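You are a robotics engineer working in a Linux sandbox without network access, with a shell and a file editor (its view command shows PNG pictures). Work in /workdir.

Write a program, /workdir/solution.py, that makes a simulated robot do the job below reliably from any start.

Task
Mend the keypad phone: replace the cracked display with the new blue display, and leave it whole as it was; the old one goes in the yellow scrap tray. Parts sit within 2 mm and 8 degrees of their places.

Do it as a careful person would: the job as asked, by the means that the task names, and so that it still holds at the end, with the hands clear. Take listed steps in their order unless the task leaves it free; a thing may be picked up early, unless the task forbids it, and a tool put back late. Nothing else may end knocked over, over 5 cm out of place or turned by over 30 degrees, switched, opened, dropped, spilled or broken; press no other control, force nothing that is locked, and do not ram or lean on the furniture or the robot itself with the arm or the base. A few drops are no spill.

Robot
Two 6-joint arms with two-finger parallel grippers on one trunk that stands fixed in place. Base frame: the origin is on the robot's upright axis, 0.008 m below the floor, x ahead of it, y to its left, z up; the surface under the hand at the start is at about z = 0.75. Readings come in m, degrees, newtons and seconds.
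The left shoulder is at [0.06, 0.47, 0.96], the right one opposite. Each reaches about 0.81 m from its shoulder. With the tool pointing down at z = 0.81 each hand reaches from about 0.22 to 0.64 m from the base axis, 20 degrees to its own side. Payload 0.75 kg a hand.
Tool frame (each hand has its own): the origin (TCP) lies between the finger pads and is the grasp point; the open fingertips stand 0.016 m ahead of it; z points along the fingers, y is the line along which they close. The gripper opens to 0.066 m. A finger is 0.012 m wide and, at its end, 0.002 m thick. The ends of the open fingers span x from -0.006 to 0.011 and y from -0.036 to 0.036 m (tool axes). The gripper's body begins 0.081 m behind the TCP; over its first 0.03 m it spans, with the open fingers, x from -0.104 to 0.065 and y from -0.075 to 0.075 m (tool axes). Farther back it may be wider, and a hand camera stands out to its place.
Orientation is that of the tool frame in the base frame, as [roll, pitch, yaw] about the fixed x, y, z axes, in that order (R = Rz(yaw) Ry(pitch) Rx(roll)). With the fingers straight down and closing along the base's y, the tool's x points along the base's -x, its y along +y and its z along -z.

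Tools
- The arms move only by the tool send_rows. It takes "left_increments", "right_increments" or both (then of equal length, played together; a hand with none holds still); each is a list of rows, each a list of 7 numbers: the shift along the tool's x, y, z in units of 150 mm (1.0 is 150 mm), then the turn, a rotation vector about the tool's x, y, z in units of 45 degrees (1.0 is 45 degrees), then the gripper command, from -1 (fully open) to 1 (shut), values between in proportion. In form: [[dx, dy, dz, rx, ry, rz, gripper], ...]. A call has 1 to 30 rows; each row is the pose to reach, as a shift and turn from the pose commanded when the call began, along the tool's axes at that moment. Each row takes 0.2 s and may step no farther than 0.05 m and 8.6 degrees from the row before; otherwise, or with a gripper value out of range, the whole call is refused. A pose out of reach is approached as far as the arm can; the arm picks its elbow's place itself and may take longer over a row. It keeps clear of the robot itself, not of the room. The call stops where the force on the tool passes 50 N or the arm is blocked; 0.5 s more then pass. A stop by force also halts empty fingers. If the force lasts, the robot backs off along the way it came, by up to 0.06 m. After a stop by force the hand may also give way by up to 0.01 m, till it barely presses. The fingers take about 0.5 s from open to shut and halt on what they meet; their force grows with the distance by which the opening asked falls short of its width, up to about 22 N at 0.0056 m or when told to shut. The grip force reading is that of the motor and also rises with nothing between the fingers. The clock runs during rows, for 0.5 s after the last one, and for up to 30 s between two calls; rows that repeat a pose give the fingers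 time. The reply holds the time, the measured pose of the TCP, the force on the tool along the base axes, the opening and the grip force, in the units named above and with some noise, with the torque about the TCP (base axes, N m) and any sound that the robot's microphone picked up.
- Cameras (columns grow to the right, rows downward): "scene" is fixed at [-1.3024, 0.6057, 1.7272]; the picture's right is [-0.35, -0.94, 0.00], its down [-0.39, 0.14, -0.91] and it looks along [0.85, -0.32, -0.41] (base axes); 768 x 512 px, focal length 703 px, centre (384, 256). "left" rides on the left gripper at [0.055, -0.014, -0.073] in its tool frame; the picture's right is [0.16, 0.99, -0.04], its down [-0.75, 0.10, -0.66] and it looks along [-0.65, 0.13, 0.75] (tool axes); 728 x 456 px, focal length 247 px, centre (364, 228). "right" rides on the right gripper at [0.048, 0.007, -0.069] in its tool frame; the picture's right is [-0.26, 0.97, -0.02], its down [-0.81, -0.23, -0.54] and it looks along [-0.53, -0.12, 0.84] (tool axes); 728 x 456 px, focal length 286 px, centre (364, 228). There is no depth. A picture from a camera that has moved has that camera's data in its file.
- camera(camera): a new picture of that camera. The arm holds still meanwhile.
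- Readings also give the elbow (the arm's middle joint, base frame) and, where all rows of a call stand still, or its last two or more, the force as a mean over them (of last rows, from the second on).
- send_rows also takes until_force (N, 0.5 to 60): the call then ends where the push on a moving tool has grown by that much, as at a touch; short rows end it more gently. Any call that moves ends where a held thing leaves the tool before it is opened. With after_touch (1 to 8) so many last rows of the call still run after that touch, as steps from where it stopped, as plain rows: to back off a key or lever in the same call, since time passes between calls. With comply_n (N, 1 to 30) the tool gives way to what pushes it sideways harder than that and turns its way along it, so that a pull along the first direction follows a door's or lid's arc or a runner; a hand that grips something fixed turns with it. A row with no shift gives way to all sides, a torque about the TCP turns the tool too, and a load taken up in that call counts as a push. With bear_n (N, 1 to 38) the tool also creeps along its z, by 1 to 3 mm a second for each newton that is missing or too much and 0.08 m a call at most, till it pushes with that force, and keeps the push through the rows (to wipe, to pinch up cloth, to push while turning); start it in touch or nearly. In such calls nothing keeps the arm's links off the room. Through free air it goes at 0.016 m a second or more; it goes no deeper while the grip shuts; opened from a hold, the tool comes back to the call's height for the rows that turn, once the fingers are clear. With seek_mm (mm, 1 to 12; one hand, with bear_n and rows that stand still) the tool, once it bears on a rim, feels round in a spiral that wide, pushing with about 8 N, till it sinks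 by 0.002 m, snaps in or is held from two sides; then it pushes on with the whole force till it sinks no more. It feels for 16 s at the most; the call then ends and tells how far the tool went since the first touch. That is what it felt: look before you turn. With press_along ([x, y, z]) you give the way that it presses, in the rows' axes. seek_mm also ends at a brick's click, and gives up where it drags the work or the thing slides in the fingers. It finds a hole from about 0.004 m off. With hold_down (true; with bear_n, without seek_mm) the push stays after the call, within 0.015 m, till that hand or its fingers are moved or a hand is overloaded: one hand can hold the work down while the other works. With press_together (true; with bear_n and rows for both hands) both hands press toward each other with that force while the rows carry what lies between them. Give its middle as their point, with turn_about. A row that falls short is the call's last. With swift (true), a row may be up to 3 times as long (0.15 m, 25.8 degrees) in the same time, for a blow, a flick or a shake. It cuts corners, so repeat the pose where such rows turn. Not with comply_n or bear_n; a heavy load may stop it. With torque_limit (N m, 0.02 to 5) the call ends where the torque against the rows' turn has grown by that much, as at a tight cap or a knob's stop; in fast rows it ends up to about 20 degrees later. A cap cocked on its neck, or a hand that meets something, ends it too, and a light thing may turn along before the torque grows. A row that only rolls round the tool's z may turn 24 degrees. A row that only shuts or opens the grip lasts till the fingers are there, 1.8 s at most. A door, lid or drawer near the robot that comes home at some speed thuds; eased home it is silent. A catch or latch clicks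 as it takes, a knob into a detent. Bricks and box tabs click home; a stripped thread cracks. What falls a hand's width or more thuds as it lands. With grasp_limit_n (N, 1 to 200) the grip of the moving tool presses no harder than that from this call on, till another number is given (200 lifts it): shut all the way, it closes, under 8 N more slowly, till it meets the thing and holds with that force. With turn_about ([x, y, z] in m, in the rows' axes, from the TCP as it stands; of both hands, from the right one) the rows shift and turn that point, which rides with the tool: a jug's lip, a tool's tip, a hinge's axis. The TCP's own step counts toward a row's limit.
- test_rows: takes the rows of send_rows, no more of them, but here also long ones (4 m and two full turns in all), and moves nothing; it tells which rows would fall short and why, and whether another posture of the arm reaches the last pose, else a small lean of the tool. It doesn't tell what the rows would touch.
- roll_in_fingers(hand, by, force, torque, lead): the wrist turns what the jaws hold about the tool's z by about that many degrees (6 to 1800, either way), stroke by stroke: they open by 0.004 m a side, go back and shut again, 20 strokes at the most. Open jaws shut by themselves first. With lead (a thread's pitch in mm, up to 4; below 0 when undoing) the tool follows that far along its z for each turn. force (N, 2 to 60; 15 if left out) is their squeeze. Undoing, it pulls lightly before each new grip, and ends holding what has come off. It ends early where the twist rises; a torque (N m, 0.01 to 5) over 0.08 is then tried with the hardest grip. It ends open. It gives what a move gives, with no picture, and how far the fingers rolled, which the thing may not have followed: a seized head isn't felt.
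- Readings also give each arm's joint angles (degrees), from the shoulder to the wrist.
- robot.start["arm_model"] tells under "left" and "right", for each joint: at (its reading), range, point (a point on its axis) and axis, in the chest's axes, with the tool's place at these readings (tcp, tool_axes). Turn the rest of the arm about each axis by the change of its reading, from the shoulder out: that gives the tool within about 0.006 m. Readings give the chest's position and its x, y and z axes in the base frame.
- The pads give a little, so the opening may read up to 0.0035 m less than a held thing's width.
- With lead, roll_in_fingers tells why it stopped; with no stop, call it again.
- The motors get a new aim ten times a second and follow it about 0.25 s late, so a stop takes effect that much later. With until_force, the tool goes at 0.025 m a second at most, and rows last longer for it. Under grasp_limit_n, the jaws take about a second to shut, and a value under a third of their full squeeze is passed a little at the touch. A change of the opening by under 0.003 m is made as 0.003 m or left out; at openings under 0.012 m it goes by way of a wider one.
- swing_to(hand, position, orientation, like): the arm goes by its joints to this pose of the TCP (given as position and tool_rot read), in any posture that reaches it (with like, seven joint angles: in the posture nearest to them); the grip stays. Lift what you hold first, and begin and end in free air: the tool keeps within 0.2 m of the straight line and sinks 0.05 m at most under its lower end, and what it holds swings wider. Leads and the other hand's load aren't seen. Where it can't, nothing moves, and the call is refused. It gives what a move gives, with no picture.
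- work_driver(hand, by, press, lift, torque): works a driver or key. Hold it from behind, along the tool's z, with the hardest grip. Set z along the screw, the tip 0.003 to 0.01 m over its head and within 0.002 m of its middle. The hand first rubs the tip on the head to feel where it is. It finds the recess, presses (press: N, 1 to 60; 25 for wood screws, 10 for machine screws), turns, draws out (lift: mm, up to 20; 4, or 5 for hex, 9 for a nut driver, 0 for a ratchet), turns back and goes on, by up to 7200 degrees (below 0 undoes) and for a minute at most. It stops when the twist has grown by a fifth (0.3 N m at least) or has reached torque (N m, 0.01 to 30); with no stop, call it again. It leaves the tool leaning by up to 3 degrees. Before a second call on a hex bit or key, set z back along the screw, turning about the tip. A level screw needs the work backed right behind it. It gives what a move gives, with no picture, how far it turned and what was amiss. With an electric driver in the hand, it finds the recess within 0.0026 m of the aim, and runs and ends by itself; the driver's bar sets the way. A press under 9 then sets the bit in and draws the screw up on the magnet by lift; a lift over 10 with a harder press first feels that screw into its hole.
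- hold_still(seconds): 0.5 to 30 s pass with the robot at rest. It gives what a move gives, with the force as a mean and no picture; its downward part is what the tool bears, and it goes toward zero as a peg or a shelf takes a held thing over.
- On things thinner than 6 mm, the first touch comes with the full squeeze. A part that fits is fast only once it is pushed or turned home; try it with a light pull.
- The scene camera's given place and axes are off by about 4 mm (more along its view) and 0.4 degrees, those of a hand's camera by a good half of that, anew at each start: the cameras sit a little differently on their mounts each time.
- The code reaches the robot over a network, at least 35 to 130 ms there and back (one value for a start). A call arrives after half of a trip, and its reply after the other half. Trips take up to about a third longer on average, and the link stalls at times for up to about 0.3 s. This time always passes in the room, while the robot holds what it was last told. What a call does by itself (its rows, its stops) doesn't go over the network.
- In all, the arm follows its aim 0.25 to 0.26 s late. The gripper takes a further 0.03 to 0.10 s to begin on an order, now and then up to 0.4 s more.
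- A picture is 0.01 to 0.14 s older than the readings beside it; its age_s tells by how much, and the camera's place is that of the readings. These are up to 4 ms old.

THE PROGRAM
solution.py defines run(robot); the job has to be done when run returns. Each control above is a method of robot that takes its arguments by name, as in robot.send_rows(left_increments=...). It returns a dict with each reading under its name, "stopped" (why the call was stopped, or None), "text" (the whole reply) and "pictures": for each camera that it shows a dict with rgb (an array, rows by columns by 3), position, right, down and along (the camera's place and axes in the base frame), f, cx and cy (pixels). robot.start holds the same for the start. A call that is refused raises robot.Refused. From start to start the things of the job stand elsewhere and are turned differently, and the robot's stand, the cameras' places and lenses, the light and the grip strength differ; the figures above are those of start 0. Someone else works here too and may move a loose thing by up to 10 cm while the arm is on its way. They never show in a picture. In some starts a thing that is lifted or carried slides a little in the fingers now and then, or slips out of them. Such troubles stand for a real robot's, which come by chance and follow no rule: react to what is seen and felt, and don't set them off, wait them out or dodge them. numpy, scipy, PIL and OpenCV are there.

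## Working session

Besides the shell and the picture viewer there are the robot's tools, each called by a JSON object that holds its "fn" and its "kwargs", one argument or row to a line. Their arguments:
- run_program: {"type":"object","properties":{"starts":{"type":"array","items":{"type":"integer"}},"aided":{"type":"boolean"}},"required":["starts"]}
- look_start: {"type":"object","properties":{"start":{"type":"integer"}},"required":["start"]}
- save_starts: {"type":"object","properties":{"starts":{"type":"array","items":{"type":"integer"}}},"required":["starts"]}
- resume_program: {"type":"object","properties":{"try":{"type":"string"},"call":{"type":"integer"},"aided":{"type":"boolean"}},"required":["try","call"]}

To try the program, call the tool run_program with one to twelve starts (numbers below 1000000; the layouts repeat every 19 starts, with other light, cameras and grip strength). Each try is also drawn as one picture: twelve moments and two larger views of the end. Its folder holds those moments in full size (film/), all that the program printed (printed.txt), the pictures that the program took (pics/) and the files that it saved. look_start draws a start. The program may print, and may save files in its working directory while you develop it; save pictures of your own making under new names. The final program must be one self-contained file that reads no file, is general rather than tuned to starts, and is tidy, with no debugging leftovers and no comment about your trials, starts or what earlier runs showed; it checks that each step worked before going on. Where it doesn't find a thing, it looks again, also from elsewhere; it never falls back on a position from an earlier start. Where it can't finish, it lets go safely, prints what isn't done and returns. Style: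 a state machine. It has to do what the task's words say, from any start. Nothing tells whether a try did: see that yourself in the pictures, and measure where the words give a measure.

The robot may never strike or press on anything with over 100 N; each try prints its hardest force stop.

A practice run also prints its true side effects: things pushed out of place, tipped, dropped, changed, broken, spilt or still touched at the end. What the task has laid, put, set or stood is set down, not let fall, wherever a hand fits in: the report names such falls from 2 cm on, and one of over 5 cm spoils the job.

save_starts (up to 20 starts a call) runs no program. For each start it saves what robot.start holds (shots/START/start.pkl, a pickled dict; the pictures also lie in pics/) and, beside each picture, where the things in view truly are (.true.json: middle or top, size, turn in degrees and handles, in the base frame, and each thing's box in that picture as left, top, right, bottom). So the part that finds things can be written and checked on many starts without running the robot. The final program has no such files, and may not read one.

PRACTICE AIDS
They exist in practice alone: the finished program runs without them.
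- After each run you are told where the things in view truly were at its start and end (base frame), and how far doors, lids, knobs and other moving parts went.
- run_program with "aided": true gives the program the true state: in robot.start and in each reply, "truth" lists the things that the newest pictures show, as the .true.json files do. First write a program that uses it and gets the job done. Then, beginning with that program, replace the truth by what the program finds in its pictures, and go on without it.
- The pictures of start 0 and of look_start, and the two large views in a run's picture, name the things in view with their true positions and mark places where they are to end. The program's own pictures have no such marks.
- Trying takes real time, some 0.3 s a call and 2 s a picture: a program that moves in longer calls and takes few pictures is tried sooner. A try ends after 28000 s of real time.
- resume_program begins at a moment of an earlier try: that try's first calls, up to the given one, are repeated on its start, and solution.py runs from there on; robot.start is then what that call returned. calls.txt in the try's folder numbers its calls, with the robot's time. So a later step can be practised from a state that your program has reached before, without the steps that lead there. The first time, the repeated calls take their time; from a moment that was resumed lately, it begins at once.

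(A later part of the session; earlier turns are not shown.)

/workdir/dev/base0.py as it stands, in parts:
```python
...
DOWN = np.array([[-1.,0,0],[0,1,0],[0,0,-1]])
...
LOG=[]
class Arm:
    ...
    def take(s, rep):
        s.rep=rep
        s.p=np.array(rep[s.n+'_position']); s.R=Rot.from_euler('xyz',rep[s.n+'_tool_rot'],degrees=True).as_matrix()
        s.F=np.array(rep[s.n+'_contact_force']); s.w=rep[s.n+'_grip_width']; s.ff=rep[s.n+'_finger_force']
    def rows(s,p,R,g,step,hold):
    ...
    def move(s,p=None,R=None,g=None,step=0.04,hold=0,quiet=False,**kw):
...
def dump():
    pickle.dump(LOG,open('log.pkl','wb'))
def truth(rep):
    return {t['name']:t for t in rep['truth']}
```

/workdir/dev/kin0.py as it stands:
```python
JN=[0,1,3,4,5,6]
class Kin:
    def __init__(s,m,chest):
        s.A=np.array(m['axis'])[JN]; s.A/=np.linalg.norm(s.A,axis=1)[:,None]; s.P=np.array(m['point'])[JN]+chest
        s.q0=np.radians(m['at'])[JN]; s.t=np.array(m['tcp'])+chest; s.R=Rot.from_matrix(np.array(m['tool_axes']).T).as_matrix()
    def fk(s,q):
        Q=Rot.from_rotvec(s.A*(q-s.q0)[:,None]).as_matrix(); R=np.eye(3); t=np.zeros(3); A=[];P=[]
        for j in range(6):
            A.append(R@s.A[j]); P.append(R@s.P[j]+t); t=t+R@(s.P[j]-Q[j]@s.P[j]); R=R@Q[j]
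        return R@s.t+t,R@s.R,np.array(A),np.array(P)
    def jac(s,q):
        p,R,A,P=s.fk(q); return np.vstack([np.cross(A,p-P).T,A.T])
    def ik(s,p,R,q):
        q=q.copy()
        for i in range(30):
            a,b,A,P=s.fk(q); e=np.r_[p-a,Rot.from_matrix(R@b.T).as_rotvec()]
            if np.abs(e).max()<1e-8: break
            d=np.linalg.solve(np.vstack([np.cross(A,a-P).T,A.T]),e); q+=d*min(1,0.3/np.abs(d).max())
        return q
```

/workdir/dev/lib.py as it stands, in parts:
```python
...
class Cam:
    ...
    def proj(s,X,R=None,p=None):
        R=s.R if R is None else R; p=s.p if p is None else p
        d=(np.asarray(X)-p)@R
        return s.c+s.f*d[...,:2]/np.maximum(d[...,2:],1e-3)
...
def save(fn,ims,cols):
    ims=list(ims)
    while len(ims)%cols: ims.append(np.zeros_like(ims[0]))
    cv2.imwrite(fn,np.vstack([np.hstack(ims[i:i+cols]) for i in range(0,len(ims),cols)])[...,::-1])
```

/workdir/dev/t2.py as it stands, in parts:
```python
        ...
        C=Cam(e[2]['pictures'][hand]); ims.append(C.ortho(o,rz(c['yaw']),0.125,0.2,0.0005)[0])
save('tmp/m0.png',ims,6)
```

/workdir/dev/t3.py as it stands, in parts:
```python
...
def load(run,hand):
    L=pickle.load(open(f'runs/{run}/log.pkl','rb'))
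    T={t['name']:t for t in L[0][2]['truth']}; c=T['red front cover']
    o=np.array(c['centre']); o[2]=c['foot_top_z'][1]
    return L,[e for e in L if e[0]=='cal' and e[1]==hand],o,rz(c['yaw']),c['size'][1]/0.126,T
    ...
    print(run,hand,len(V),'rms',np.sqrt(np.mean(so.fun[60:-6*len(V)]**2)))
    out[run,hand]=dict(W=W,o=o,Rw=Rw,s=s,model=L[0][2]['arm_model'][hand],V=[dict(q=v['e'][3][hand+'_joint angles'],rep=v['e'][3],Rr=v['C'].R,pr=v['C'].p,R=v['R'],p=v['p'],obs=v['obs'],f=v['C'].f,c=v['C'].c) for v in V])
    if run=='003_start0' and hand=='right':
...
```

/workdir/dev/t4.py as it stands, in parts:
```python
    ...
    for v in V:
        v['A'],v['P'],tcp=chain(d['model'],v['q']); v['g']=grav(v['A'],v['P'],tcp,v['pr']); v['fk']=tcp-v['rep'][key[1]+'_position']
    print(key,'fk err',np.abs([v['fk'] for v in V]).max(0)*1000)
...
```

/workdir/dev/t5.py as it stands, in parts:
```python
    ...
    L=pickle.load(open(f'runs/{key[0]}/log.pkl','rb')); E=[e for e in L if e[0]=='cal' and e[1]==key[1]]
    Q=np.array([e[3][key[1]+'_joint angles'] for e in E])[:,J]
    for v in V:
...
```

```bash
cd /workdir; cat > dev/t6.py <<'EOF'
from lib import *
exec(open('dev/kin0.py').read())
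try:
    import matplotlib; matplotlib.use('Agg'); import matplotlib.pyplot as plt
except Exception as e: print(e); plt=None
def plot(series,W=250,H=220,title=''):
    im=np.full((H,W,3),255,np.uint8); al=np.vstack(series); lo=al.min(0); hi=al.max(0)+1e-9
    cols=[(255,0,0),(0,0,255),(0,160,0),(0,0,0)]
    for s,c in zip(series,cols):
        pts=np.stack([10+(s[:,0]-lo[0])/(hi[0]-lo[0])*(W-20),H-20-(s[:,1]-lo[1])/(hi[1]-lo[1])*(H-40)],1).astype(np.int32)
        cv2.polylines(im,[pts],False,c,1,cv2.LINE_AA)
        for p in pts: cv2.circle(im,tuple(int(x) for x in p),2,c,-1)
    cv2.putText(im,'%s y %.2f..%.2f'%(title,lo[1],hi[1]),(2,12),0,0.42,(0,0,0)); cv2.putText(im,'x %.2f..%.2f'%(lo[0],hi[0]),(2,H-4),0,0.42,(0,0,0)); return im
ims=[]
for run in ['004_start0','004_start1']:
    L=pickle.load(open(f'runs/{run}/log.pkl','rb')); h=L[1][1]; K=Kin(L[0][2]['arm_model'][h],[0,0,0.96])
    print([ (np.array(e[3][h+'_position'])-e[4])*1000 for e in L[1:3]])
    D={}
    for e in L[1:]:
        r=e[3]; q=np.radians(r[h+'_joint angles'])[JN]
        qm=K.ik(np.array(r[h+'_position']),Rot.from_euler('xyz',r[h+'_tool_rot'],degrees=True).as_matrix(),q); qc=K.ik(e[4],e[5],q)
        D.setdefault(e[0],[]).append(np.r_[np.degrees(qc),np.degrees(qm),e[4]*1000,np.array(r[h+'_position'])*1000,r[h+'_contact_force'],K.jac(qm).T@np.r_[r[h+'_contact_force'],r[h+'_torque']]])
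    D={k:np.array(v) for k,v in D.items()}
    for j in range(6): ims.append(plot([np.c_[D[k][:,j]-D[k][0,j],D[k][:,6+j]-D[k][:,j]] for k in('loop0','loop1')],title='err j%d'%j))
    for j in range(5): ims.append(plot([np.c_[D[k][:,6+j]-D[k][:,j],D[k][:,21+j]] for k in('loop0','loop1','touch')],title='tau j%d'%j))
    t=D['touch']; ims.append(plot([np.c_[t[:,14],t[:,17]]],title='z'))
    print(t[::2,[14,15,16,17,18,19,20]].round(1).tolist())
save('tmp/m0.png',ims,6)
EOF
python3 dev/t6.py
```

```text
No module named 'matplotlib'
[array([-0.1, -0.2,  0. ]), array([-0.1, -0.2,  0. ])]
[[788.0, 301.5, -215.4, 794.2, 0.2, 1.2, 1.2], [784.0, 302.3, -216.0, 789.9, 1.2, 0.3, 1.7], [780.0, 302.4, -216.8, 784.8, -0.5, 1.2, 0.6], [776.0, 302.6, -216.6, 781.0, 0.8, 0.6, 1.3], [772.0, 302.8, -216.4, 776.9, 0.6, -0.2, 1.3], [768.0, 302.8, -216.5, 773.1, 0.4, 1.6, 1.9], [764.0, 303.0, -216.4, 769.3, 0.2, 1.3, 1.9], [760.0, 303.1, -216.4, 766.4, -1.5, -1.2, 8.9], [756.0, 303.2, -216.5, 766.3, -2.6, -2.8, 22.5], [752.0, 303.4, -216.5, 766.3, -7.1, -6.7, 31.4], [752.0, 303.5, -216.5, 766.3, -6.2, -6.7, 37.1], [756.0, 303.4, -216.5, 766.3, -5.3, -4.8, 27.4], [760.0, 303.2, -216.5, 766.3, -1.1, -1.8, 15.3], [764.0, 303.0, -216.7, 766.3, 1.9, 2.2, 4.7], [768.0, 301.4, -218.4, 766.2, 0.2, 0.8, -2.1], [772.0, 300.6, -219.0, 768.8, 1.6, 2.7, -2.8], [776.0, 300.2, -219.1, 771.9, 2.9, 1.9, -3.0], [780.0, 300.3, -219.3, 776.4, 1.7, 2.7, -3.4], [784.0, 300.0, -219.9, 779.4, 1.8, 1.3, -2.6], [788.0, 299.2, -220.6, 783.6, 0.1, 1.4, -2.0]]
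[array([-0.3,  0.3,  0. ]), array([-0.3,  0.3,  0. ])]
[[782.0, 303.1, 217.3, 787.6, 1.0, -1.5, 1.9], [778.0, 303.5, 217.2, 783.1, -0.2, -0.8, 1.7], [774.0, 303.4, 217.1, 778.8, 0.8, -0.8, 1.2], [770.0, 303.4, 217.3, 775.0, 0.2, -0.6, 1.7], [766.0, 303.6, 217.4, 770.4, -0.5, -0.4, 1.5], [762.0, 303.7, 217.4, 766.7, 0.1, -0.1, 2.1], [758.0, 303.8, 217.5, 762.8, 0.3, -0.3, 1.9], [754.0, 304.2, 217.3, 759.6, -0.4, 0.0, 4.9], [750.0, 304.5, 217.3, 759.4, -3.8, 3.6, 20.7], [746.0, 304.7, 217.3, 759.3, -5.4, 5.7, 29.7], [746.0, 304.9, 217.1, 759.4, -7.9, 7.8, 32.2], [750.0, 304.8, 217.1, 759.4, -5.4, 3.1, 25.4], [754.0, 304.7, 217.1, 759.5, -2.1, 0.7, 15.7], [758.0, 304.0, 217.3, 759.6, 1.5, -2.1, 4.1], [762.0, 302.0, 219.5, 759.6, 1.8, -2.1, -2.1], [766.0, 301.4, 220.3, 762.3, 3.3, -2.4, -3.4], [770.0, 301.4, 220.2, 765.7, 2.2, -2.1, -2.7], [774.0, 301.3, 220.4, 769.9, 0.8, -2.0, -2.8], [778.0, 301.2, 220.4, 774.3, 1.5, -3.0, -2.1], [782.0, 300.9, 220.5, 778.2, 0.6, -2.3, -3.9]]
```

View /workdir/tmp/m0.png

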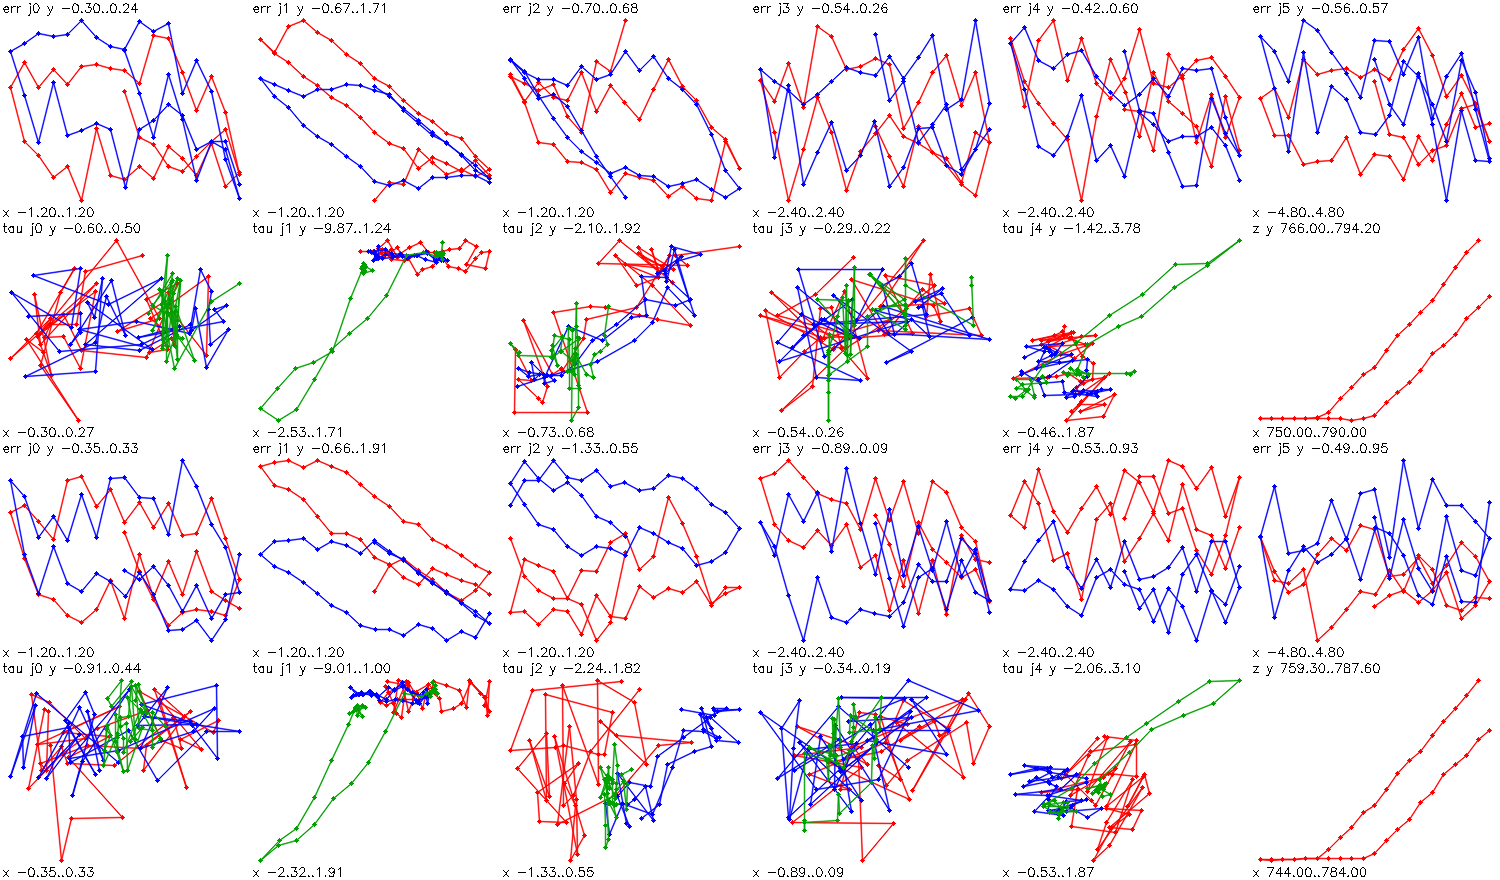

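```bash
cd /workdir; cat > dev/t7.py <<'EOF'
from lib import *
exec(open('dev/kin0.py').read())
for run in ['004_start0']:
    L=pickle.load(open(f'runs/{run}/log.pkl','rb')); h=L[1][1]; K=Kin(L[0][2]['arm_model'][h],[0,0,0.96])
    for e in [e for e in L if e[0]=='loop1'][:26]+[e for e in L if e[0]=='touch'][:14]:
        r=e[3]; q=np.radians(r[h+'_joint angles'])[JN]; R=Rot.from_euler('xyz',r[h+'_tool_rot'],degrees=True).as_matrix()
        qm=K.ik(np.array(r[h+'_position']),R,q); qc=K.ik(e[4],e[5],q)
        print(r['time_s'],np.degrees(qm).round(2),np.degrees(qm-qc).round(2),((np.array(r[h+'_position'])-e[4])*1000).round(1),Rot.from_matrix(R@e[5].T).as_rotvec(degrees=True).round(1))
EOF
python3 dev/t7.py
```

```text
41.0 [ 46.3   11.32 117.73   0.24  51.55  46.41] [ 0.15  0.82 -0.69  0.2   0.42  0.32] [ 0.1  2.2 -2.2] [-0.3  0.5 -0.3]
41.7 [ 46.32  11.34 117.74   0.24  51.51  46.73] [ 0.02  0.7  -0.52 -0.09  0.09  0.04] [ 1.5  1.3 -2.1] [-0.2  0.1  0. ]
42.5 [ 46.34  11.33 117.75   0.63  51.79  47.2 ] [-0.11  0.53 -0.37 -0.01  0.07 -0.08] [ 1.4  0.5 -1.7] [-0.2  0.2 -0. ]
43.2 [ 46.68  11.33 117.8    0.66  51.87  48.13] [ 0.08  0.38 -0.17 -0.28 -0.15  0.24] [ 0.9  0.5 -1.6] [-0.2 -0.1  0. ]
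44.0 [ 46.7   11.31 117.83   1.04  51.98  48.4 ] [-0.06  0.21  0.01 -0.2  -0.34 -0.08] [ 1.2 -0.1 -1.4] [-0.  -0.2  0.1]
44.8 [ 46.66  11.32 117.77   1.43  52.28  48.53] [-0.24  0.07  0.11 -0.11 -0.34 -0.56] [ 1.5 -1.  -0.9] [ 0.1 -0.2  0.4]
45.5 [ 46.93  11.32 117.59   1.44  53.08  49.69] [-0.13 -0.08  0.08 -0.4   0.16  0.  ] [ 0.7 -1.9  0.2] [-0.3 -0.1  0.1]
46.3 [ 47.05  11.32 117.59   1.83  53.18  49.98] [-0.15 -0.22  0.23 -0.31 -0.04 -0.31] [ 0.6 -1.9  0.4] [-0.1 -0.2  0.4]
47.0 [ 47.06  11.3  117.59   2.33  53.36  50.57] [-0.3  -0.39  0.37 -0.11 -0.17 -0.32] [ 0.7 -2.3  0.8] [ 0.1 -0.2  0.1]
47.8 [ 47.03  11.27 117.65   2.4   53.27  50.3 ] [-0.18 -0.28  0.28  0.26  0.05  0.01] [-0.8 -1.3  0.6] [ 0.1  0.2 -0.4]
48.5 [ 47.08  11.31 117.61   1.75  53.25  50.05] [ 0.03 -0.08  0.1  -0.09  0.32  0.36] [-1.1 -1.2  0.2] [-0.3  0.2 -0.3]
49.3 [ 47.02  11.34 117.58   1.41  52.94  49.3 ] [ 0.12  0.09 -0.08 -0.13  0.31  0.22] [-0.8 -0.3 -0.2] [-0.3  0.1 -0. ]
50.0 [ 46.77  11.28 117.59   1.43  52.65  48.44] [ 0.02  0.18 -0.22  0.19  0.32 -0.05] [-0.4  0.5 -0.2] [-0.1  0.3 -0. ]
50.7 [ 46.83  11.29 117.64   1.03  52.19  48.35] [ 0.23  0.34 -0.33  0.09  0.17  0.46] [-0.5  1.9 -0.7] [-0.1  0.2 -0.3]
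51.5 [ 46.66  11.31 117.7    0.64  51.99  47.52] [ 0.21  0.51 -0.42  0.    0.27  0.23] [-0.3  1.6 -1.4] [-0.3  0.3 -0. ]
52.2 [ 46.54  11.36 117.77   0.44  51.6   47.12] [ 0.24  0.71 -0.5   0.1   0.18  0.44] [-0.2  2.2 -2.3] [-0.2  0.3 -0.3]
53.0 [ 46.31  11.26 117.96   0.05  51.23  46.53] [ 0.15  0.77 -0.46  0.02  0.11  0.44] [ 0.2  1.6 -2.8] [-0.3  0.3 -0.3]
53.7 [ 46.16  11.19 118.05  -0.23  51.01  45.57] [ 0.16  0.84 -0.52  0.03  0.19  0.08] [ 0.2  1.7 -3. ] [-0.4  0.4  0.1]
54.5 [ 46.04  11.04 118.19  -0.51  50.8   45.12] [ 0.19  0.85 -0.53  0.05  0.28  0.24] [-0.2  1.6 -3. ] [-0.4  0.4 -0.1]
55.2 [ 45.95  10.83 118.27  -0.87  50.65  44.66] [ 0.24  0.78 -0.6  -0.01  0.43  0.37] [-0.2  1.8 -2.3] [-0.4  0.4 -0.1]
56.0 [ 45.75  10.69 118.44  -1.23  50.33  44.19] [ 0.2   0.79 -0.58 -0.07  0.41  0.51] [ 0.1  1.5 -2.4] [-0.5  0.4 -0.3]
56.7 [ 45.6   10.44 118.62  -1.57  49.95  43.66] [ 0.19  0.69 -0.55 -0.11  0.33  0.57] [ 0.3  1.6 -2. ] [-0.4  0.3 -0.3]
57.4 [ 45.46  10.37 118.7   -1.81  49.69  42.67] [ 0.2   0.78 -0.62 -0.05  0.37  0.19] [ 0.3  1.8 -2.2] [-0.4  0.3  0. ]
58.2 [ 45.28  10.3  118.78  -2.07  49.58  42.26] [ 0.17  0.86 -0.68 -0.01  0.56  0.38] [ 0.1  1.5 -2.4] [-0.5  0.5 -0.2]
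58.9 [ 45.1   10.23 119.    -2.32  49.19  41.76] [ 0.15  0.93 -0.61  0.04  0.47  0.47] [-0.1  1.3 -3.2] [-0.5  0.6 -0.4]
59.7 [ 45.12  10.14 118.99  -2.41  49.23  42.03] [ 0.01  0.69 -0.48 -0.35  0.2   0.14] [ 1.5  0.3 -2.2] [-0.5  0.1  0.1]
73.1 [ 46.43  19.37 120.51   0.25  39.59  46.29] [ 0.27 -0.65 -0.67  0.2   0.76  0.22] [1.5 4.6 6.2] [ 0.5 -0.3 -0.1]
73.9 [ 46.35  19.69 120.49   0.25  39.29  46.22] [ 0.2  -0.64 -0.73  0.2   0.8   0.15] [2.  4.5 6.3] [ 0.5 -0.3 -0.1]
74.6 [ 46.26  20.04 120.57   0.25  38.85  46.02] [ 0.11 -0.6  -0.68  0.2   0.71 -0.05] [2.3 4.  5.9] [ 0.5 -0.3  0. ]
75.3 [ 46.23  20.35 120.82   0.02  38.02  46.17] [ 0.08 -0.61 -0.46 -0.03  0.22  0.1 ] [2.9 3.6 5.2] [ 0.6 -0.6  0. ]
76.1 [ 46.24  20.65 121.01   0.02  37.53  46.18] [ 0.09 -0.63 -0.3  -0.03  0.08  0.11] [2.4 3.2 4.8] [ 0.6 -0.6  0. ]
76.8 [ 46.23  20.97 120.99   0.02  37.23  46.17] [ 0.08 -0.62 -0.35 -0.03  0.12  0.1 ] [2.6 3.3 4.9] [ 0.6 -0.6  0. ]
77.6 [ 46.28  21.31 120.94  -0.09  37.01  46.31] [ 0.13 -0.6  -0.42 -0.15  0.25  0.24] [2.6 3.4 5. ] [ 0.5 -0.6  0. ]
78.3 [ 46.27  21.59 120.95   0.02  36.64  46.2 ] [ 0.11 -0.64 -0.42 -0.03  0.21  0.13] [2.7 3.7 5.2] [ 0.6 -0.6  0. ]
79.1 [ 46.24  21.96 120.98   0.02  36.24  46.18] [ 0.09 -0.59 -0.41 -0.03  0.16  0.11] [2.8 3.6 4.9] [ 0.6 -0.6  0. ]
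79.8 [ 46.24  22.41 120.93   0.02  35.99  46.28] [ 0.09 -0.46 -0.48 -0.03  0.23  0.21] [2.7 3.5 4.3] [ 0.5 -0.5 -0.1]
80.5 [ 46.27  22.59 120.98  -0.1   35.69  46.41] [ 0.12 -0.61 -0.44 -0.15  0.28  0.34] [2.8 3.5 5.1] [ 0.5 -0.6 -0.1]
81.3 [ 46.21  22.93 120.95   0.02  35.3   46.24] [ 0.05 -0.6  -0.47 -0.03  0.22  0.18] [3.2 3.7 5.1] [ 0.6 -0.6 -0.1]
82.0 [ 46.26  23.22 120.96  -0.1   35.08  46.4 ] [ 0.1  -0.63 -0.48 -0.16  0.33  0.33] [3.  3.6 5.3] [ 0.5 -0.6 -0.1]
82.8 [ 46.21  23.57 120.98   0.02  34.63  46.24] [ 0.05 -0.61 -0.46 -0.03  0.22  0.18] [3.2 3.7 5.1] [ 0.6 -0.6 -0.1]
```

```bash
cd /workdir
cat > dev/t8.py <<'EOF'
from lib import *
ims=[]
for run,hand in [('003_start6','left'),('003_start6','right'),('003_start0','right')]:
    L=pickle.load(open(f'runs/{run}/log.pkl','rb'))
    E=[e for e in L if e[0]=='grip' and e[1]==hand]
    for e in [E[0],E[2]]:
        C=Cam(e[2]['pictures'][hand]); r=e[3]; R=Rot.from_euler('xyz',r[hand+'_tool_rot'],degrees=True).as_matrix(); p=np.array(r[hand+'_position']); w=r[hand+'_grip_width']
        for sg in (1,-1):
            pts=C.proj(p+np.array([[x,sg*w/2,0.016] for x in(-0.006,0,0.006)]+[[0,sg*w/2,0]])@R.T)
            u,v=pts[1].round().astype(int); n=45; k=4
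            im=(255*(C.rgb[v-n:v+n,u-n:u+n]/255.)**0.6).astype(np.uint8); im=cv2.resize(im,None,fx=k,fy=k,interpolation=cv2.INTER_CUBIC)
            for q in pts: cv2.circle(im,tuple(((q-[u-n,v-n]+0.5)*k).astype(int).tolist()),2,(255,0,0),-1)
            ims.append(im[::-1,::-1])
    print(R.T@(C.p-p),R.T@C.R[:,2])
save('tmp/m0.png',ims,4)
EOF
python3 dev/t8.py
```

```text
[ 0.048  -0.0162 -0.0739] [-0.5964  0.2113  0.7743]
[ 0.0476  0.0127 -0.0741] [-0.6226 -0.1632  0.7653]
[ 0.0473  0.0071 -0.0685] [-0.5313 -0.1247  0.8379]
```

View /workdir/tmp/m0.png

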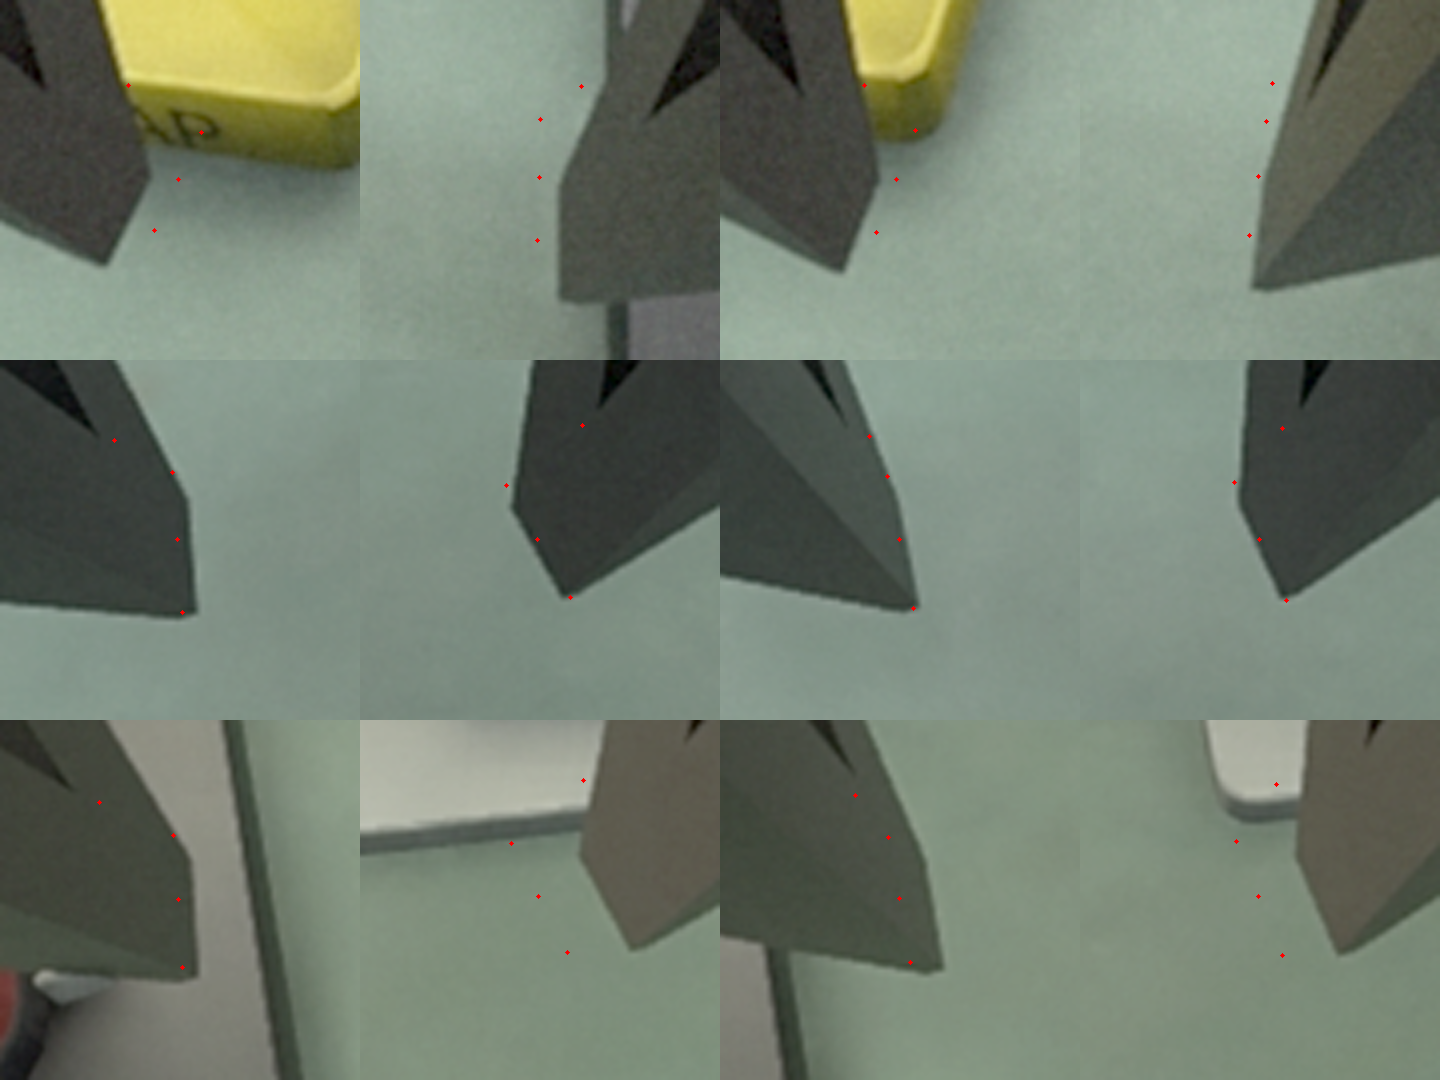

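```bash
cd /workdir; cat > dev/t9.py <<'EOF'
from lib import *
from scipy.ndimage import map_coordinates
def model(m,w):
    xa,xb,ya,za,t,dxa,dya,dxc,dyc=m; X=[];N=[]
    for sg in(1,-1):
        A=np.array([xa,w/2+ya,za]); B=np.array([xb,w/2+ya,za]); C=B+[0,t,0]
        for a,b,lo,hi,n in [(A+np.array([dxa,dya,-1])*0.02,A,0,0.9,10),(A,B,0.15,0.85,8),(C,C+np.array([dxc,dyc,-1])*0.02,0.1,1,10)]:
            u=np.linspace(lo,hi,n)[:,None]; X.append((a+u*(b-a))*[1,sg,1]); N.append(np.tile((b-a)*[1,sg,1]*sg,(n,1)))
    return np.vstack(X),np.vstack(N)
V=[]
def add(g,pic,r,hand):
    C=Cam(pic); R=Rot.from_euler('xyz',r[hand+'_tool_rot'],degrees=True).as_matrix(); p=np.array(r[hand+'_position'])
    C.p=R.T@(C.p-p); C.R=R.T@C.R; V.append(dict(g=g,C=C,w=r[hand+'_grip_width'],im=cv2.GaussianBlur(C.rgb[...,1].astype(np.float32),(0,0),0.7)))
g=0
for run in ['003_start6','003_start0']:
    L=pickle.load(open(f'runs/{run}/log.pkl','rb'))
    for hand in ['left','right']:
        for e in [e for e in L if e[0]=='grip' and e[1]==hand][:3]: add(g,e[2]['pictures'][hand],e[3],hand)
        g+=1
for s in range(19):
    d=pickle.load(open(f'shots/{s}/start.pkl','rb'))
    for hand in ['left','right']: add(g,d['pictures'][hand],d,hand); g+=1
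m=np.array([-0.004,0.006,0,0.016,0.001,-0.1,0,0.2,0.3]); off=np.zeros((g,6))
def pr(v,X,o): return v['C'].proj(X,v['C'].R@Rot.from_rotvec(o[3:]).as_matrix(),v['C'].p+o[:3])
def geo(v,o):
    X,T=model(m,v['w']); u=pr(v,X,o); t=pr(v,X+T*0.01,o)-u; t/=np.linalg.norm(t,axis=1)[:,None]; return u,np.c_[-t[:,1],t[:,0]]*SG
def samp(v,u): return map_coordinates(v['im'],[u[...,1],u[...,0]],order=1,mode='nearest')
SG=1; u,n=geo(V[3],off[1]); SG=np.sign((samp(V[3],u+6*n)-samp(V[3],u-6*n)).sum()); print('SG',SG)
G=np.stack(np.meshgrid(np.arange(-8,8.1,1),np.arange(-8,8.1,1),np.arange(-12,12.1,3)),-1).reshape(-1,3)*1e-3
def init():
  for k in range(g):
    v=[v for v in V if v['g']==k][0]; u,n=geo(v,np.zeros(6)); X,_=model(m,v['w']); O=G@v['C'].R.T
    U=v['C'].proj(X[None]-O[:,None]); a=samp(v,U+2.5*n); b=samp(v,U-2.5*n); sc=np.clip((a-b)/(a+b+10),-0.1,0.3).mean(1); off[k]=0; off[k,:3]=O[sc.argmax()]
for it,rg in enumerate([8,5,3,4,3,2]):
    if it in(0,3): init()
    for v in V:
        u,n=geo(v,off[v['g']]); s=np.arange(-rg-1,rg+1.01,0.25); P=samp(v,u[:,None]+s[None,:,None]*n[:,None]); d=P[:,4:]-P[:,:-4]; s=s[2:-2]
        wgt=np.maximum(d-0.6*d.max(1,keepdims=True),0)+1e-9; v['u']=u+n*((wgt*s).sum(1)/wgt.sum(1))[:,None]; v['n']=n; v['ok']=d.max(1)>8
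    def f(x):
        o=x[9:].reshape(-1,6)*1e-3
        r=np.concatenate([((pr(v,model(x[:9]*1e-3,v['w'])[0],o[v['g']])-v['u'])*v['n']).sum(1)*v['ok']/0.5 for v in V])
        return np.r_[r,o[:,:3].ravel()/0.004,o[:,3:].ravel()/0.004]
    so=least_squares(f,np.r_[m,off.ravel()]*1e3,loss='soft_l1',max_nfev=8); m=so.x[:9]*1e-3; off=so.x[9:].reshape(-1,6)*1e-3
    print(so.x[:9].round(2),np.median(np.abs(so.fun[:-6*g]))*0.5)
r=so.fun[:-6*g].reshape(len(V),-1)*0.5
print([round(float(np.sqrt(np.mean(x**2))),2) for x in r]); print(np.median(r,0).round(2))
print(off[:4]*1000); oc=np.array([[v for v in V if v['g']==k][0]['C'].R.T@off[k,:3] for k in range(g)])*1000; print(oc[:4],oc.std(0),np.abs(oc).max(0),off.mean(0)*1000, np.degrees(off[:,3:].std(0)))
EOF
time python3 dev/t9.py
```

```text
SG -1.0
[  -4.93    5.62    0.09   16.04    2.51 -100.18    0.01  200.51  300.24] 0.6604080586786671
[  -5.18    5.6     0.16   15.89    2.99 -100.34    0.09  201.06  300.48] 0.5700023746229166
[  -4.83    5.8     0.38   16.56    1.1  -133.99   11.37  259.86  327.52] 0.26452198238154684
[  -4.6     5.48    0.16   16.41    2.82 -134.3    11.57  259.2   327.36] 0.4207469085210437
[  -3.43    6.9     0.17   16.36    0.9  -219.16   38.26  237.98  334.84] 0.13459330799357455
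[  -1.47    8.02   -0.3    14.57    2.4  -394.18  112.75  193.33  462.75] 0.11888893493195307
[0.53, 0.32, 0.38, 0.37, 0.32, 0.54, 0.16, 0.14, 0.26, 0.51, 0.55, 0.21, 0.16, 0.38, 0.29, 0.29, 0.21, 0.13, 0.37, 0.74, 0.3, 0.36, 0.62, 0.18, 0.14, 0.2, 0.47, 0.31, 0.29, 0.28, 0.13, 0.34, 0.47, 0.14, 0.23, 0.18, 0.33, 0.16, 0.61, 0.16, 0.42, 0.38, 0.17, 0.64, 0.13, 0.14, 0.23, 0.38, 0.38, 0.63]
[ 0.05  0.13  0.11  0.07  0.   -0.02 -0.07 -0.02 -0.06 -0.14 -0.02 -0.03 -0.02 -0.    0.04  0.   -0.01  0.03  0.04  0.02  0.    0.   -0.    0.01  0.    0.    0.    0.02  0.    0.   -0.    0.02  0.01
  0.   -0.02 -0.05 -0.09 -0.08  0.   -0.03  0.02  0.01  0.04  0.04  0.04  0.08  0.04  0.04  0.02  0.04  0.01  0.05  0.   -0.    0.01  0.01]
[[ -5.3777   0.506    5.4004  -0.9087   1.0108   2.2305]
 [  2.8936   0.7286  -3.0375   0.4557  -3.7726   2.1662]
 [ -1.0538   2.2735   1.1311  -1.3418   9.768    0.783 ]
 [ -1.8614   4.2017   4.3523  -2.2649 -14.8554  -4.0896]]
[[-1.2333  0.7969  7.4956]
 [-0.0392 -0.3278 -4.2452]
 [ 2.0358  0.2556  1.83  ]
 [ 4.442  -1.8423  4.1154]] [1.4574 1.3499 3.9281] [4.442  2.9379 9.6991] [ 0.002   1.0059  0.0492  0.0093 -0.0904  0.1041] [0.0831 0.2101 0.2043]
real	0m41.662s
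user	0m46.819s
sys	0m0.559s
```

```bash
cd /workdir; sed -i "s/loss='soft_l1',max_nfev=8)/loss='soft_l1',max_nfev=12,x_scale='jac')/; s/^m=np.array(\[-0.004.*; off/m=np.array([-0.003,0.007,0,0.016,0.001,-0.3,0.05,0.2,0.4]); off/; s/\[8,5,3,4,3,2\]/[5,3,3,3,2,2]/" dev/t9.py; cat >> dev/t9.py <<'EOF'
ims=[]
for v in V[:12:2]+V[19:23:3]:
    u,n=geo(v,off[v['g']]); k=3; c=u.mean(0).astype(int); x0,y0=c[0]-125,c[1]-50
    im=cv2.resize((255*(v['C'].rgb[y0:y0+100,x0:x0+250]/255.)**0.6).astype(np.uint8),None,fx=k,fy=k,interpolation=cv2.INTER_CUBIC)
    for q in u: cv2.circle(im,tuple(((q-[x0,y0]+0.5)*k).astype(int).tolist()),1,(255,0,0),-1)
    ims.append(im[::-1,::-1])
save('tmp/m0.png',ims[:6],2)
EOF
time python3 dev/t9.py
```

```text
SG -1.0
[  -3.      6.81   -0.11   15.86    1.97 -340.72   90.07  205.62  427.14] 0.10568275453300449
[  -1.93    7.86   -0.13   15.17    2.12 -349.27   95.87  203.83  432.38] 0.09594817571215292
[  -1.93    7.85   -0.13   15.17    2.14 -349.47   96.12  204.39  430.83] 0.0979830259979986
[  -1.96    7.84   -0.16   15.32    2.14 -350.47   96.82  203.45  431.83] 0.12419866649971083
[  -1.91    7.89   -0.12   15.09    2.05 -348.94   95.36  203.51  432.83] 0.09318191300539652
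[  -1.9     7.89   -0.13   15.08    2.08 -349.56   95.59  205.06  428.78] 0.09361155119884082
[0.27, 0.25, 0.24, 0.27, 0.32, 0.42, 0.12, 0.13, 0.15, 0.39, 0.52, 0.18, 0.11, 0.19, 0.31, 0.24, 0.25, 0.11, 0.41, 0.58, 0.31, 0.15, 0.38, 0.18, 0.1, 0.14, 0.43, 0.27, 0.19, 0.24, 0.15, 0.27, 0.54, 0.11, 0.25, 0.11, 0.42, 0.11, 0.45, 0.1, 0.23, 0.19, 0.17, 0.56, 0.14, 0.13, 0.18, 0.49, 0.42, 0.37]
[ 0.01  0.04  0.    0.02  0.01 -0.   -0.    0.01  0.    0.04 -0.01 -0.03 -0.05 -0.01  0.    0.02  0.    0.02  0.04  0.02  0.    0.    0.03 -0.02  0.    0.01  0.08  0.02 -0.01 -0.   -0.01  0.    0.01
  0.01  0.    0.03 -0.01  0.01  0.   -0.   -0.01  0.    0.01  0.    0.01  0.    0.01 -0.01  0.01  0.    0.03 -0.01  0.   -0.   -0.    0.01]
[[ -5.3209   0.861    5.3369  -0.2558  -2.7334  -0.3704]
 [  2.9877   0.2191  -3.1348   0.9665   1.1021   4.4205]
 [ -1.2756   2.3779   0.9333   1.2902   8.8334  -0.9961]
 [ -1.8242   4.0235   4.3185  -2.1219 -12.5848  -2.7228]]
[[-0.8713  0.8435  7.4877]
 [-0.5534 -0.223  -4.2948]
 [ 2.1107  0.5615  1.8391]
 [ 4.261  -1.8127  4.0895]] [1.4518 1.351  3.9252] [4.261  2.8863 9.6916] [0.0032 0.9892 0.0705 0.1834 0.0539 0.297 ] [0.0942 0.1546 0.2206]
real	1m5.004s
user	1m13.163s
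sys	0m0.580s
```

```bash
cd /workdir
cat > dev/ctl0.py <<'EOF'
class Servo:
    def __init__(s,H,K):
        s.H=H; s.K=K; s.read()
        s.up=np.radians([0.17,0.55,0.5,0.15,0.15,0.25]); s.dn=-np.radians([0.17,0.8,0.35,0.15,0.3,0.3])
    def read(s):
        H=s.H; q=np.radians(H.rep[H.n+'_joint angles'])[JN]; s.q=s.K.ik(H.p,H.R,q); s.qc=s.K.ik(H.cp,H.cR,q)
    def err(s,p,R): return np.r_[p-s.H.p,Rot.from_matrix(R@s.H.R.T).as_rotvec()]
    def step(s,p,R,mode):
        s.read(); e=s.err(p,R); J=s.K.jac(s.q); W=np.array([1,1,1,0.05,0.05,0.07])
        dq=s.K.ik(p,R,s.q)-s.q
        if mode>=1:
            free=np.abs(dq)>np.radians([0.12,0,0.35,0,0,0])
            for k in range(2):
                dq=np.zeros(6); dq[free]=np.linalg.lstsq(J[:,free]*W[:,None],e*W,rcond=None)[0]
                if k==0: free&=np.abs(dq)>np.radians([0.02,0.02,0.02,0.06,0.06,0.15])
                if not free.any(): dq*=0; break
        else:
            dq[np.abs(dq)<np.radians([0.02,0.02,0.04,0.06,0.06,0.15])]=0
        lead=s.qc-s.q; mid=(s.up+s.dn)/2
        qc=s.q+dq+np.where(dq>0,s.up,np.where(dq<0,s.dn,(mid+np.clip(lead,s.dn,s.up))/2))
        a,b,_,_=s.K.fk(qc); q0=s.q
        s.H.move(a,b,quiet=True,hold=2 if mode==2 else 0); s.read()
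        lead=s.qc-s.q; mv=s.q-q0
        for j in range(6):
            if dq[j]>0:
                s.up[j]+=(lead[j]-s.up[j])*(0.5 if mv[j]>0.3*dq[j] else 1)+(0 if mv[j]>0.3*dq[j] else np.radians(0.03))
                s.dn[j]=min(s.dn[j],s.up[j]-np.radians(0.1))
            elif dq[j]<0:
                s.dn[j]+=(lead[j]-s.dn[j])*(0.5 if mv[j]<0.3*dq[j] else 1)-(0 if mv[j]<0.3*dq[j] else np.radians(0.03))
                s.up[j]=max(s.up[j],s.dn[j]+np.radians(0.1))
        LOG.append((mode,s.tag,np.degrees(dq),np.degrees(mv),np.degrees(lead),s.err(p,R)))
        return s.err(p,R)
EOF
cat dev/base0.py dev/kin0.py dev/ctl0.py > solution.py; cat >> solution.py <<'EOF'
def run(robot):
    T=truth(robot.start); ph=np.array(T['red front cover']['centre']); zt=T['yellow scrap tray']['foot_top_z'][0]
    L=Arm(robot,'left'); A=Arm(robot,'right')
    H,O,sg=(A,L,1) if ph[1]<0 else (L,A,-1)
    K=Kin(robot.start['arm_model'][H.n],[0,0,0.96])
    O.move([0.3,0.35*sg,ph[2]+0.25],DOWN,quiet=True)
    for mode in [0,1,2]:
      S=Servo(H,K)
      for n,p in enumerate([ph+[0.03,0,0.06],np.array([0.3,-0.22*sg,ph[2]+0.05])]):
        H.move(p+[0,0,0.03],DOWN,hold=1,quiet=True); S.tag='hover'
        es=[S.step(p,DOWN,mode) for k in range(8)]; S.tag='down'
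        ed=[S.step(p-[0,0,0.002*k],DOWN,mode) for k in range(1,11)]
        print(mode,n,'hover',(np.linalg.norm(np.array(es)[:,:3],axis=1)*1000).round(1),'down rms',(np.sqrt(np.mean(np.array(ed)**2,0))*[1000,1000,1000,57,57,57]).round(2))
    dump()
EOF
```

```text
(no output)
```

{"fn": "run_program", "kwargs": {
  "starts": [0,1],
  "aided": true
}}

```text
start 0: the program ran to its end; ended at 109 s after 115 calls; force stops 0; side effects: none; picture: runs/005_start0/film.png
truly, at the start (base frame, m): new blue display middle [0.4, -0.235, 0.766], turned 83.0 degrees; white keypad middle [0.35, -0.061, 0.775], turned -88.0 degrees; keypad phone body middle [0.381, -0.06, 0.766], turned -88.0 degrees; steel display clamp middle [0.406, -0.059, 0.774], turned -88.0 degrees; red front cover middle [0.381, -0.06, 0.776], turned -88.0 degrees; cracked display middle [0.404, -0.059, 0.772], turned -88.0 degrees; scrap top [0.406, 0.135, 0.754], turned -101.0 degrees; spare part board middle [0.401, -0.233, 0.756], turned -100.0 degrees; leaflet middle [0.615, -0.121, 0.9], turned -98.0 degrees; yellow scrap tray middle [0.406, 0.135, 0.762], turned -101.0 degrees; brass thumb nut middle [0.29, 0.352, 0.765], turned -84.0 degrees; yellow screen adapter middle [0.372, 0.361, 0.768], turned -84.0 degrees
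truly, at the end (base frame, m): new blue display middle [0.4, -0.235, 0.766], turned 83.0 degrees; white keypad middle [0.35, -0.061, 0.775], turned -88.0 degrees; keypad phone body middle [0.381, -0.06, 0.766], turned -88.0 degrees; steel display clamp middle [0.406, -0.059, 0.774], turned -88.0 degrees; red front cover middle [0.381, -0.06, 0.776], turned -88.0 degrees; cracked display middle [0.404, -0.059, 0.772], turned -88.0 degrees; scrap top [0.406, 0.135, 0.754], turned -101.0 degrees; spare part board middle [0.401, -0.233, 0.756], turned -100.0 degrees; brass thumb nut middle [0.29, 0.352, 0.765], turned -84.0 degrees; yellow screen adapter middle [0.372, 0.361, 0.768], turned -84.0 degrees; brass thumb nut middle [0.281, 0.436, 0.765], turned -84.0 degrees; red power adapter middle [0.363, 0.445, 0.768], turned -84.0 degrees; fixture parts board middle [0.368, 0.404, 0.756], turned -84.0 degrees; blue processor board middle [0.459, 0.371, 0.766], turned -84.0 degrees; green radio board middle [0.449, 0.454, 0.766], turned -84.0 degrees; leaflet middle [0.615, -0.121, 0.9], turned -98.0 degrees
0 0 hover [2.1 2.7 1.4 1.1 1.5 1.4 2.3 2.1] down rms [1.12 0.63 1.2  0.14 0.2  0.1 ]
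0 1 hover [2.8 2.  0.9 0.8 4.2 0.5 0.8 3.1] down rms [1.25 0.88 0.6  0.21 0.23 0.18]
1 0 hover [3.1 6.1 2.6 2.9 2.  1.6 0.2 0.3] down rms [0.6  0.96 1.57 0.21 0.11 0.09]
1 1 hover [3.8 3.3 4.9 1.  1.1 3.6 1.7 0.2] down rms [0.47 0.67 0.54 0.25 0.19 0.18]
2 0 hover [1.2 1.8 2.2 2.3 2.4 0.3 0.6 0.9] down rms [0.84 0.45 0.77 0.19 0.25 0.15]
2 1 hover [2.7 1.7 2.5 0.5 0.7 0.7 6.2 1. ] down rms [0.74 0.57 0.49 0.29 0.16 0.16]

start 1: the program ran to its end; ended at 115 s after 115 calls; force stops 0; side effects: none; picture: runs/005_start1/film.png
truly, at the start (base frame, m): new blue display middle [0.503, -0.13, 0.761], turned -80.0 degrees; white keypad middle [0.444, 0.073, 0.766], turned -89.0 degrees; keypad phone body middle [0.475, 0.073, 0.758], turned -89.0 degrees; steel display clamp middle [0.5, 0.074, 0.766], turned -89.0 degrees; red front cover middle [0.475, 0.073, 0.767], turned -89.0 degrees; cracked display middle [0.498, 0.074, 0.764], turned -89.0 degrees; scrap top [0.494, 0.24, 0.748], turned -91.0 degrees; yellow scrap tray middle [0.494, 0.24, 0.756], turned -91.0 degrees; blue processor board middle [0.486, 0.413, 0.76], turned -148.0 degrees; spare part board middle [0.504, -0.132, 0.751], turned -88.0 degrees; yellow screen adapter middle [0.442, 0.483, 0.762], turned -148.0 degrees; green radio board middle [0.551, 0.454, 0.76], turned -148.0 degrees; fixture parts board middle [0.475, 0.504, 0.751], turned -148.0 degrees; red power adapter middle [0.507, 0.524, 0.762], turned -148.0 degrees; brass thumb nut middle [0.4, 0.55, 0.759], turned -148.0 degrees; brass thumb nut middle [0.465, 0.59, 0.759], turned -148.0 degrees
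truly, at the end (base frame, m): new blue display middle [0.503, -0.13, 0.761], turned -80.0 degrees; white keypad middle [0.444, 0.073, 0.766], turned -89.0 degrees; keypad phone body middle [0.475, 0.073, 0.758], turned -89.0 degrees; steel display clamp middle [0.5, 0.074, 0.766], turned -89.0 degrees; red front cover middle [0.475, 0.073, 0.767], turned -89.0 degrees; cracked display middle [0.498, 0.074, 0.764], turned -89.0 degrees; scrap top [0.494, 0.24, 0.748], turned -91.0 degrees; yellow scrap tray middle [0.494, 0.24, 0.756], turned -91.0 degrees; blue processor board middle [0.486, 0.413, 0.76], turned -148.0 degrees; yellow screen adapter middle [0.442, 0.483, 0.762], turned -148.0 degrees; fixture parts board middle [0.475, 0.504, 0.751], turned -148.0 degrees; brass thumb nut middle [0.4, 0.55, 0.759], turned -148.0 degrees; green radio board middle [0.551, 0.454, 0.76], turned -148.0 degrees; red power adapter middle [0.507, 0.524, 0.762], turned -148.0 degrees; spare part board middle [0.504, -0.132, 0.751], turned -88.0 degrees; brass thumb nut middle [0.465, 0.59, 0.759], turned -148.0 degrees
0 0 hover [11.4  5.5  2.3  1.1  1.   2.5  1.3  3.6] down rms [1.2  1.04 5.44 0.31 0.39 0.1 ]
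0 1 hover [5.6 6.3 2.  3.1 8.4 0.7 0.1 4.1] down rms [0.57 0.56 0.37 0.1  0.13 0.14]
1 0 hover [11.2  2.4  1.9  6.6  1.   5.2  3.3  0.9] down rms [1.63 1.68 3.62 0.4  0.42 0.  ]
1 1 hover [ 6.1  7.   2.   2.2  1.1 11.3  1.3  1.3] down rms [0.58 0.64 0.43 0.3  0.27 0.17]
2 0 hover [30.5  5.9  1.1  0.6  7.8  1.4  4.3  2.6] down rms [1.24 1.67 4.06 0.47 0.37 0.11]
2 1 hover [7.2 6.1 2.3 1.5 0.4 0.9 2.3 0.7] down rms [0.52 1.01 0.75 0.25 0.17 0.18]
```

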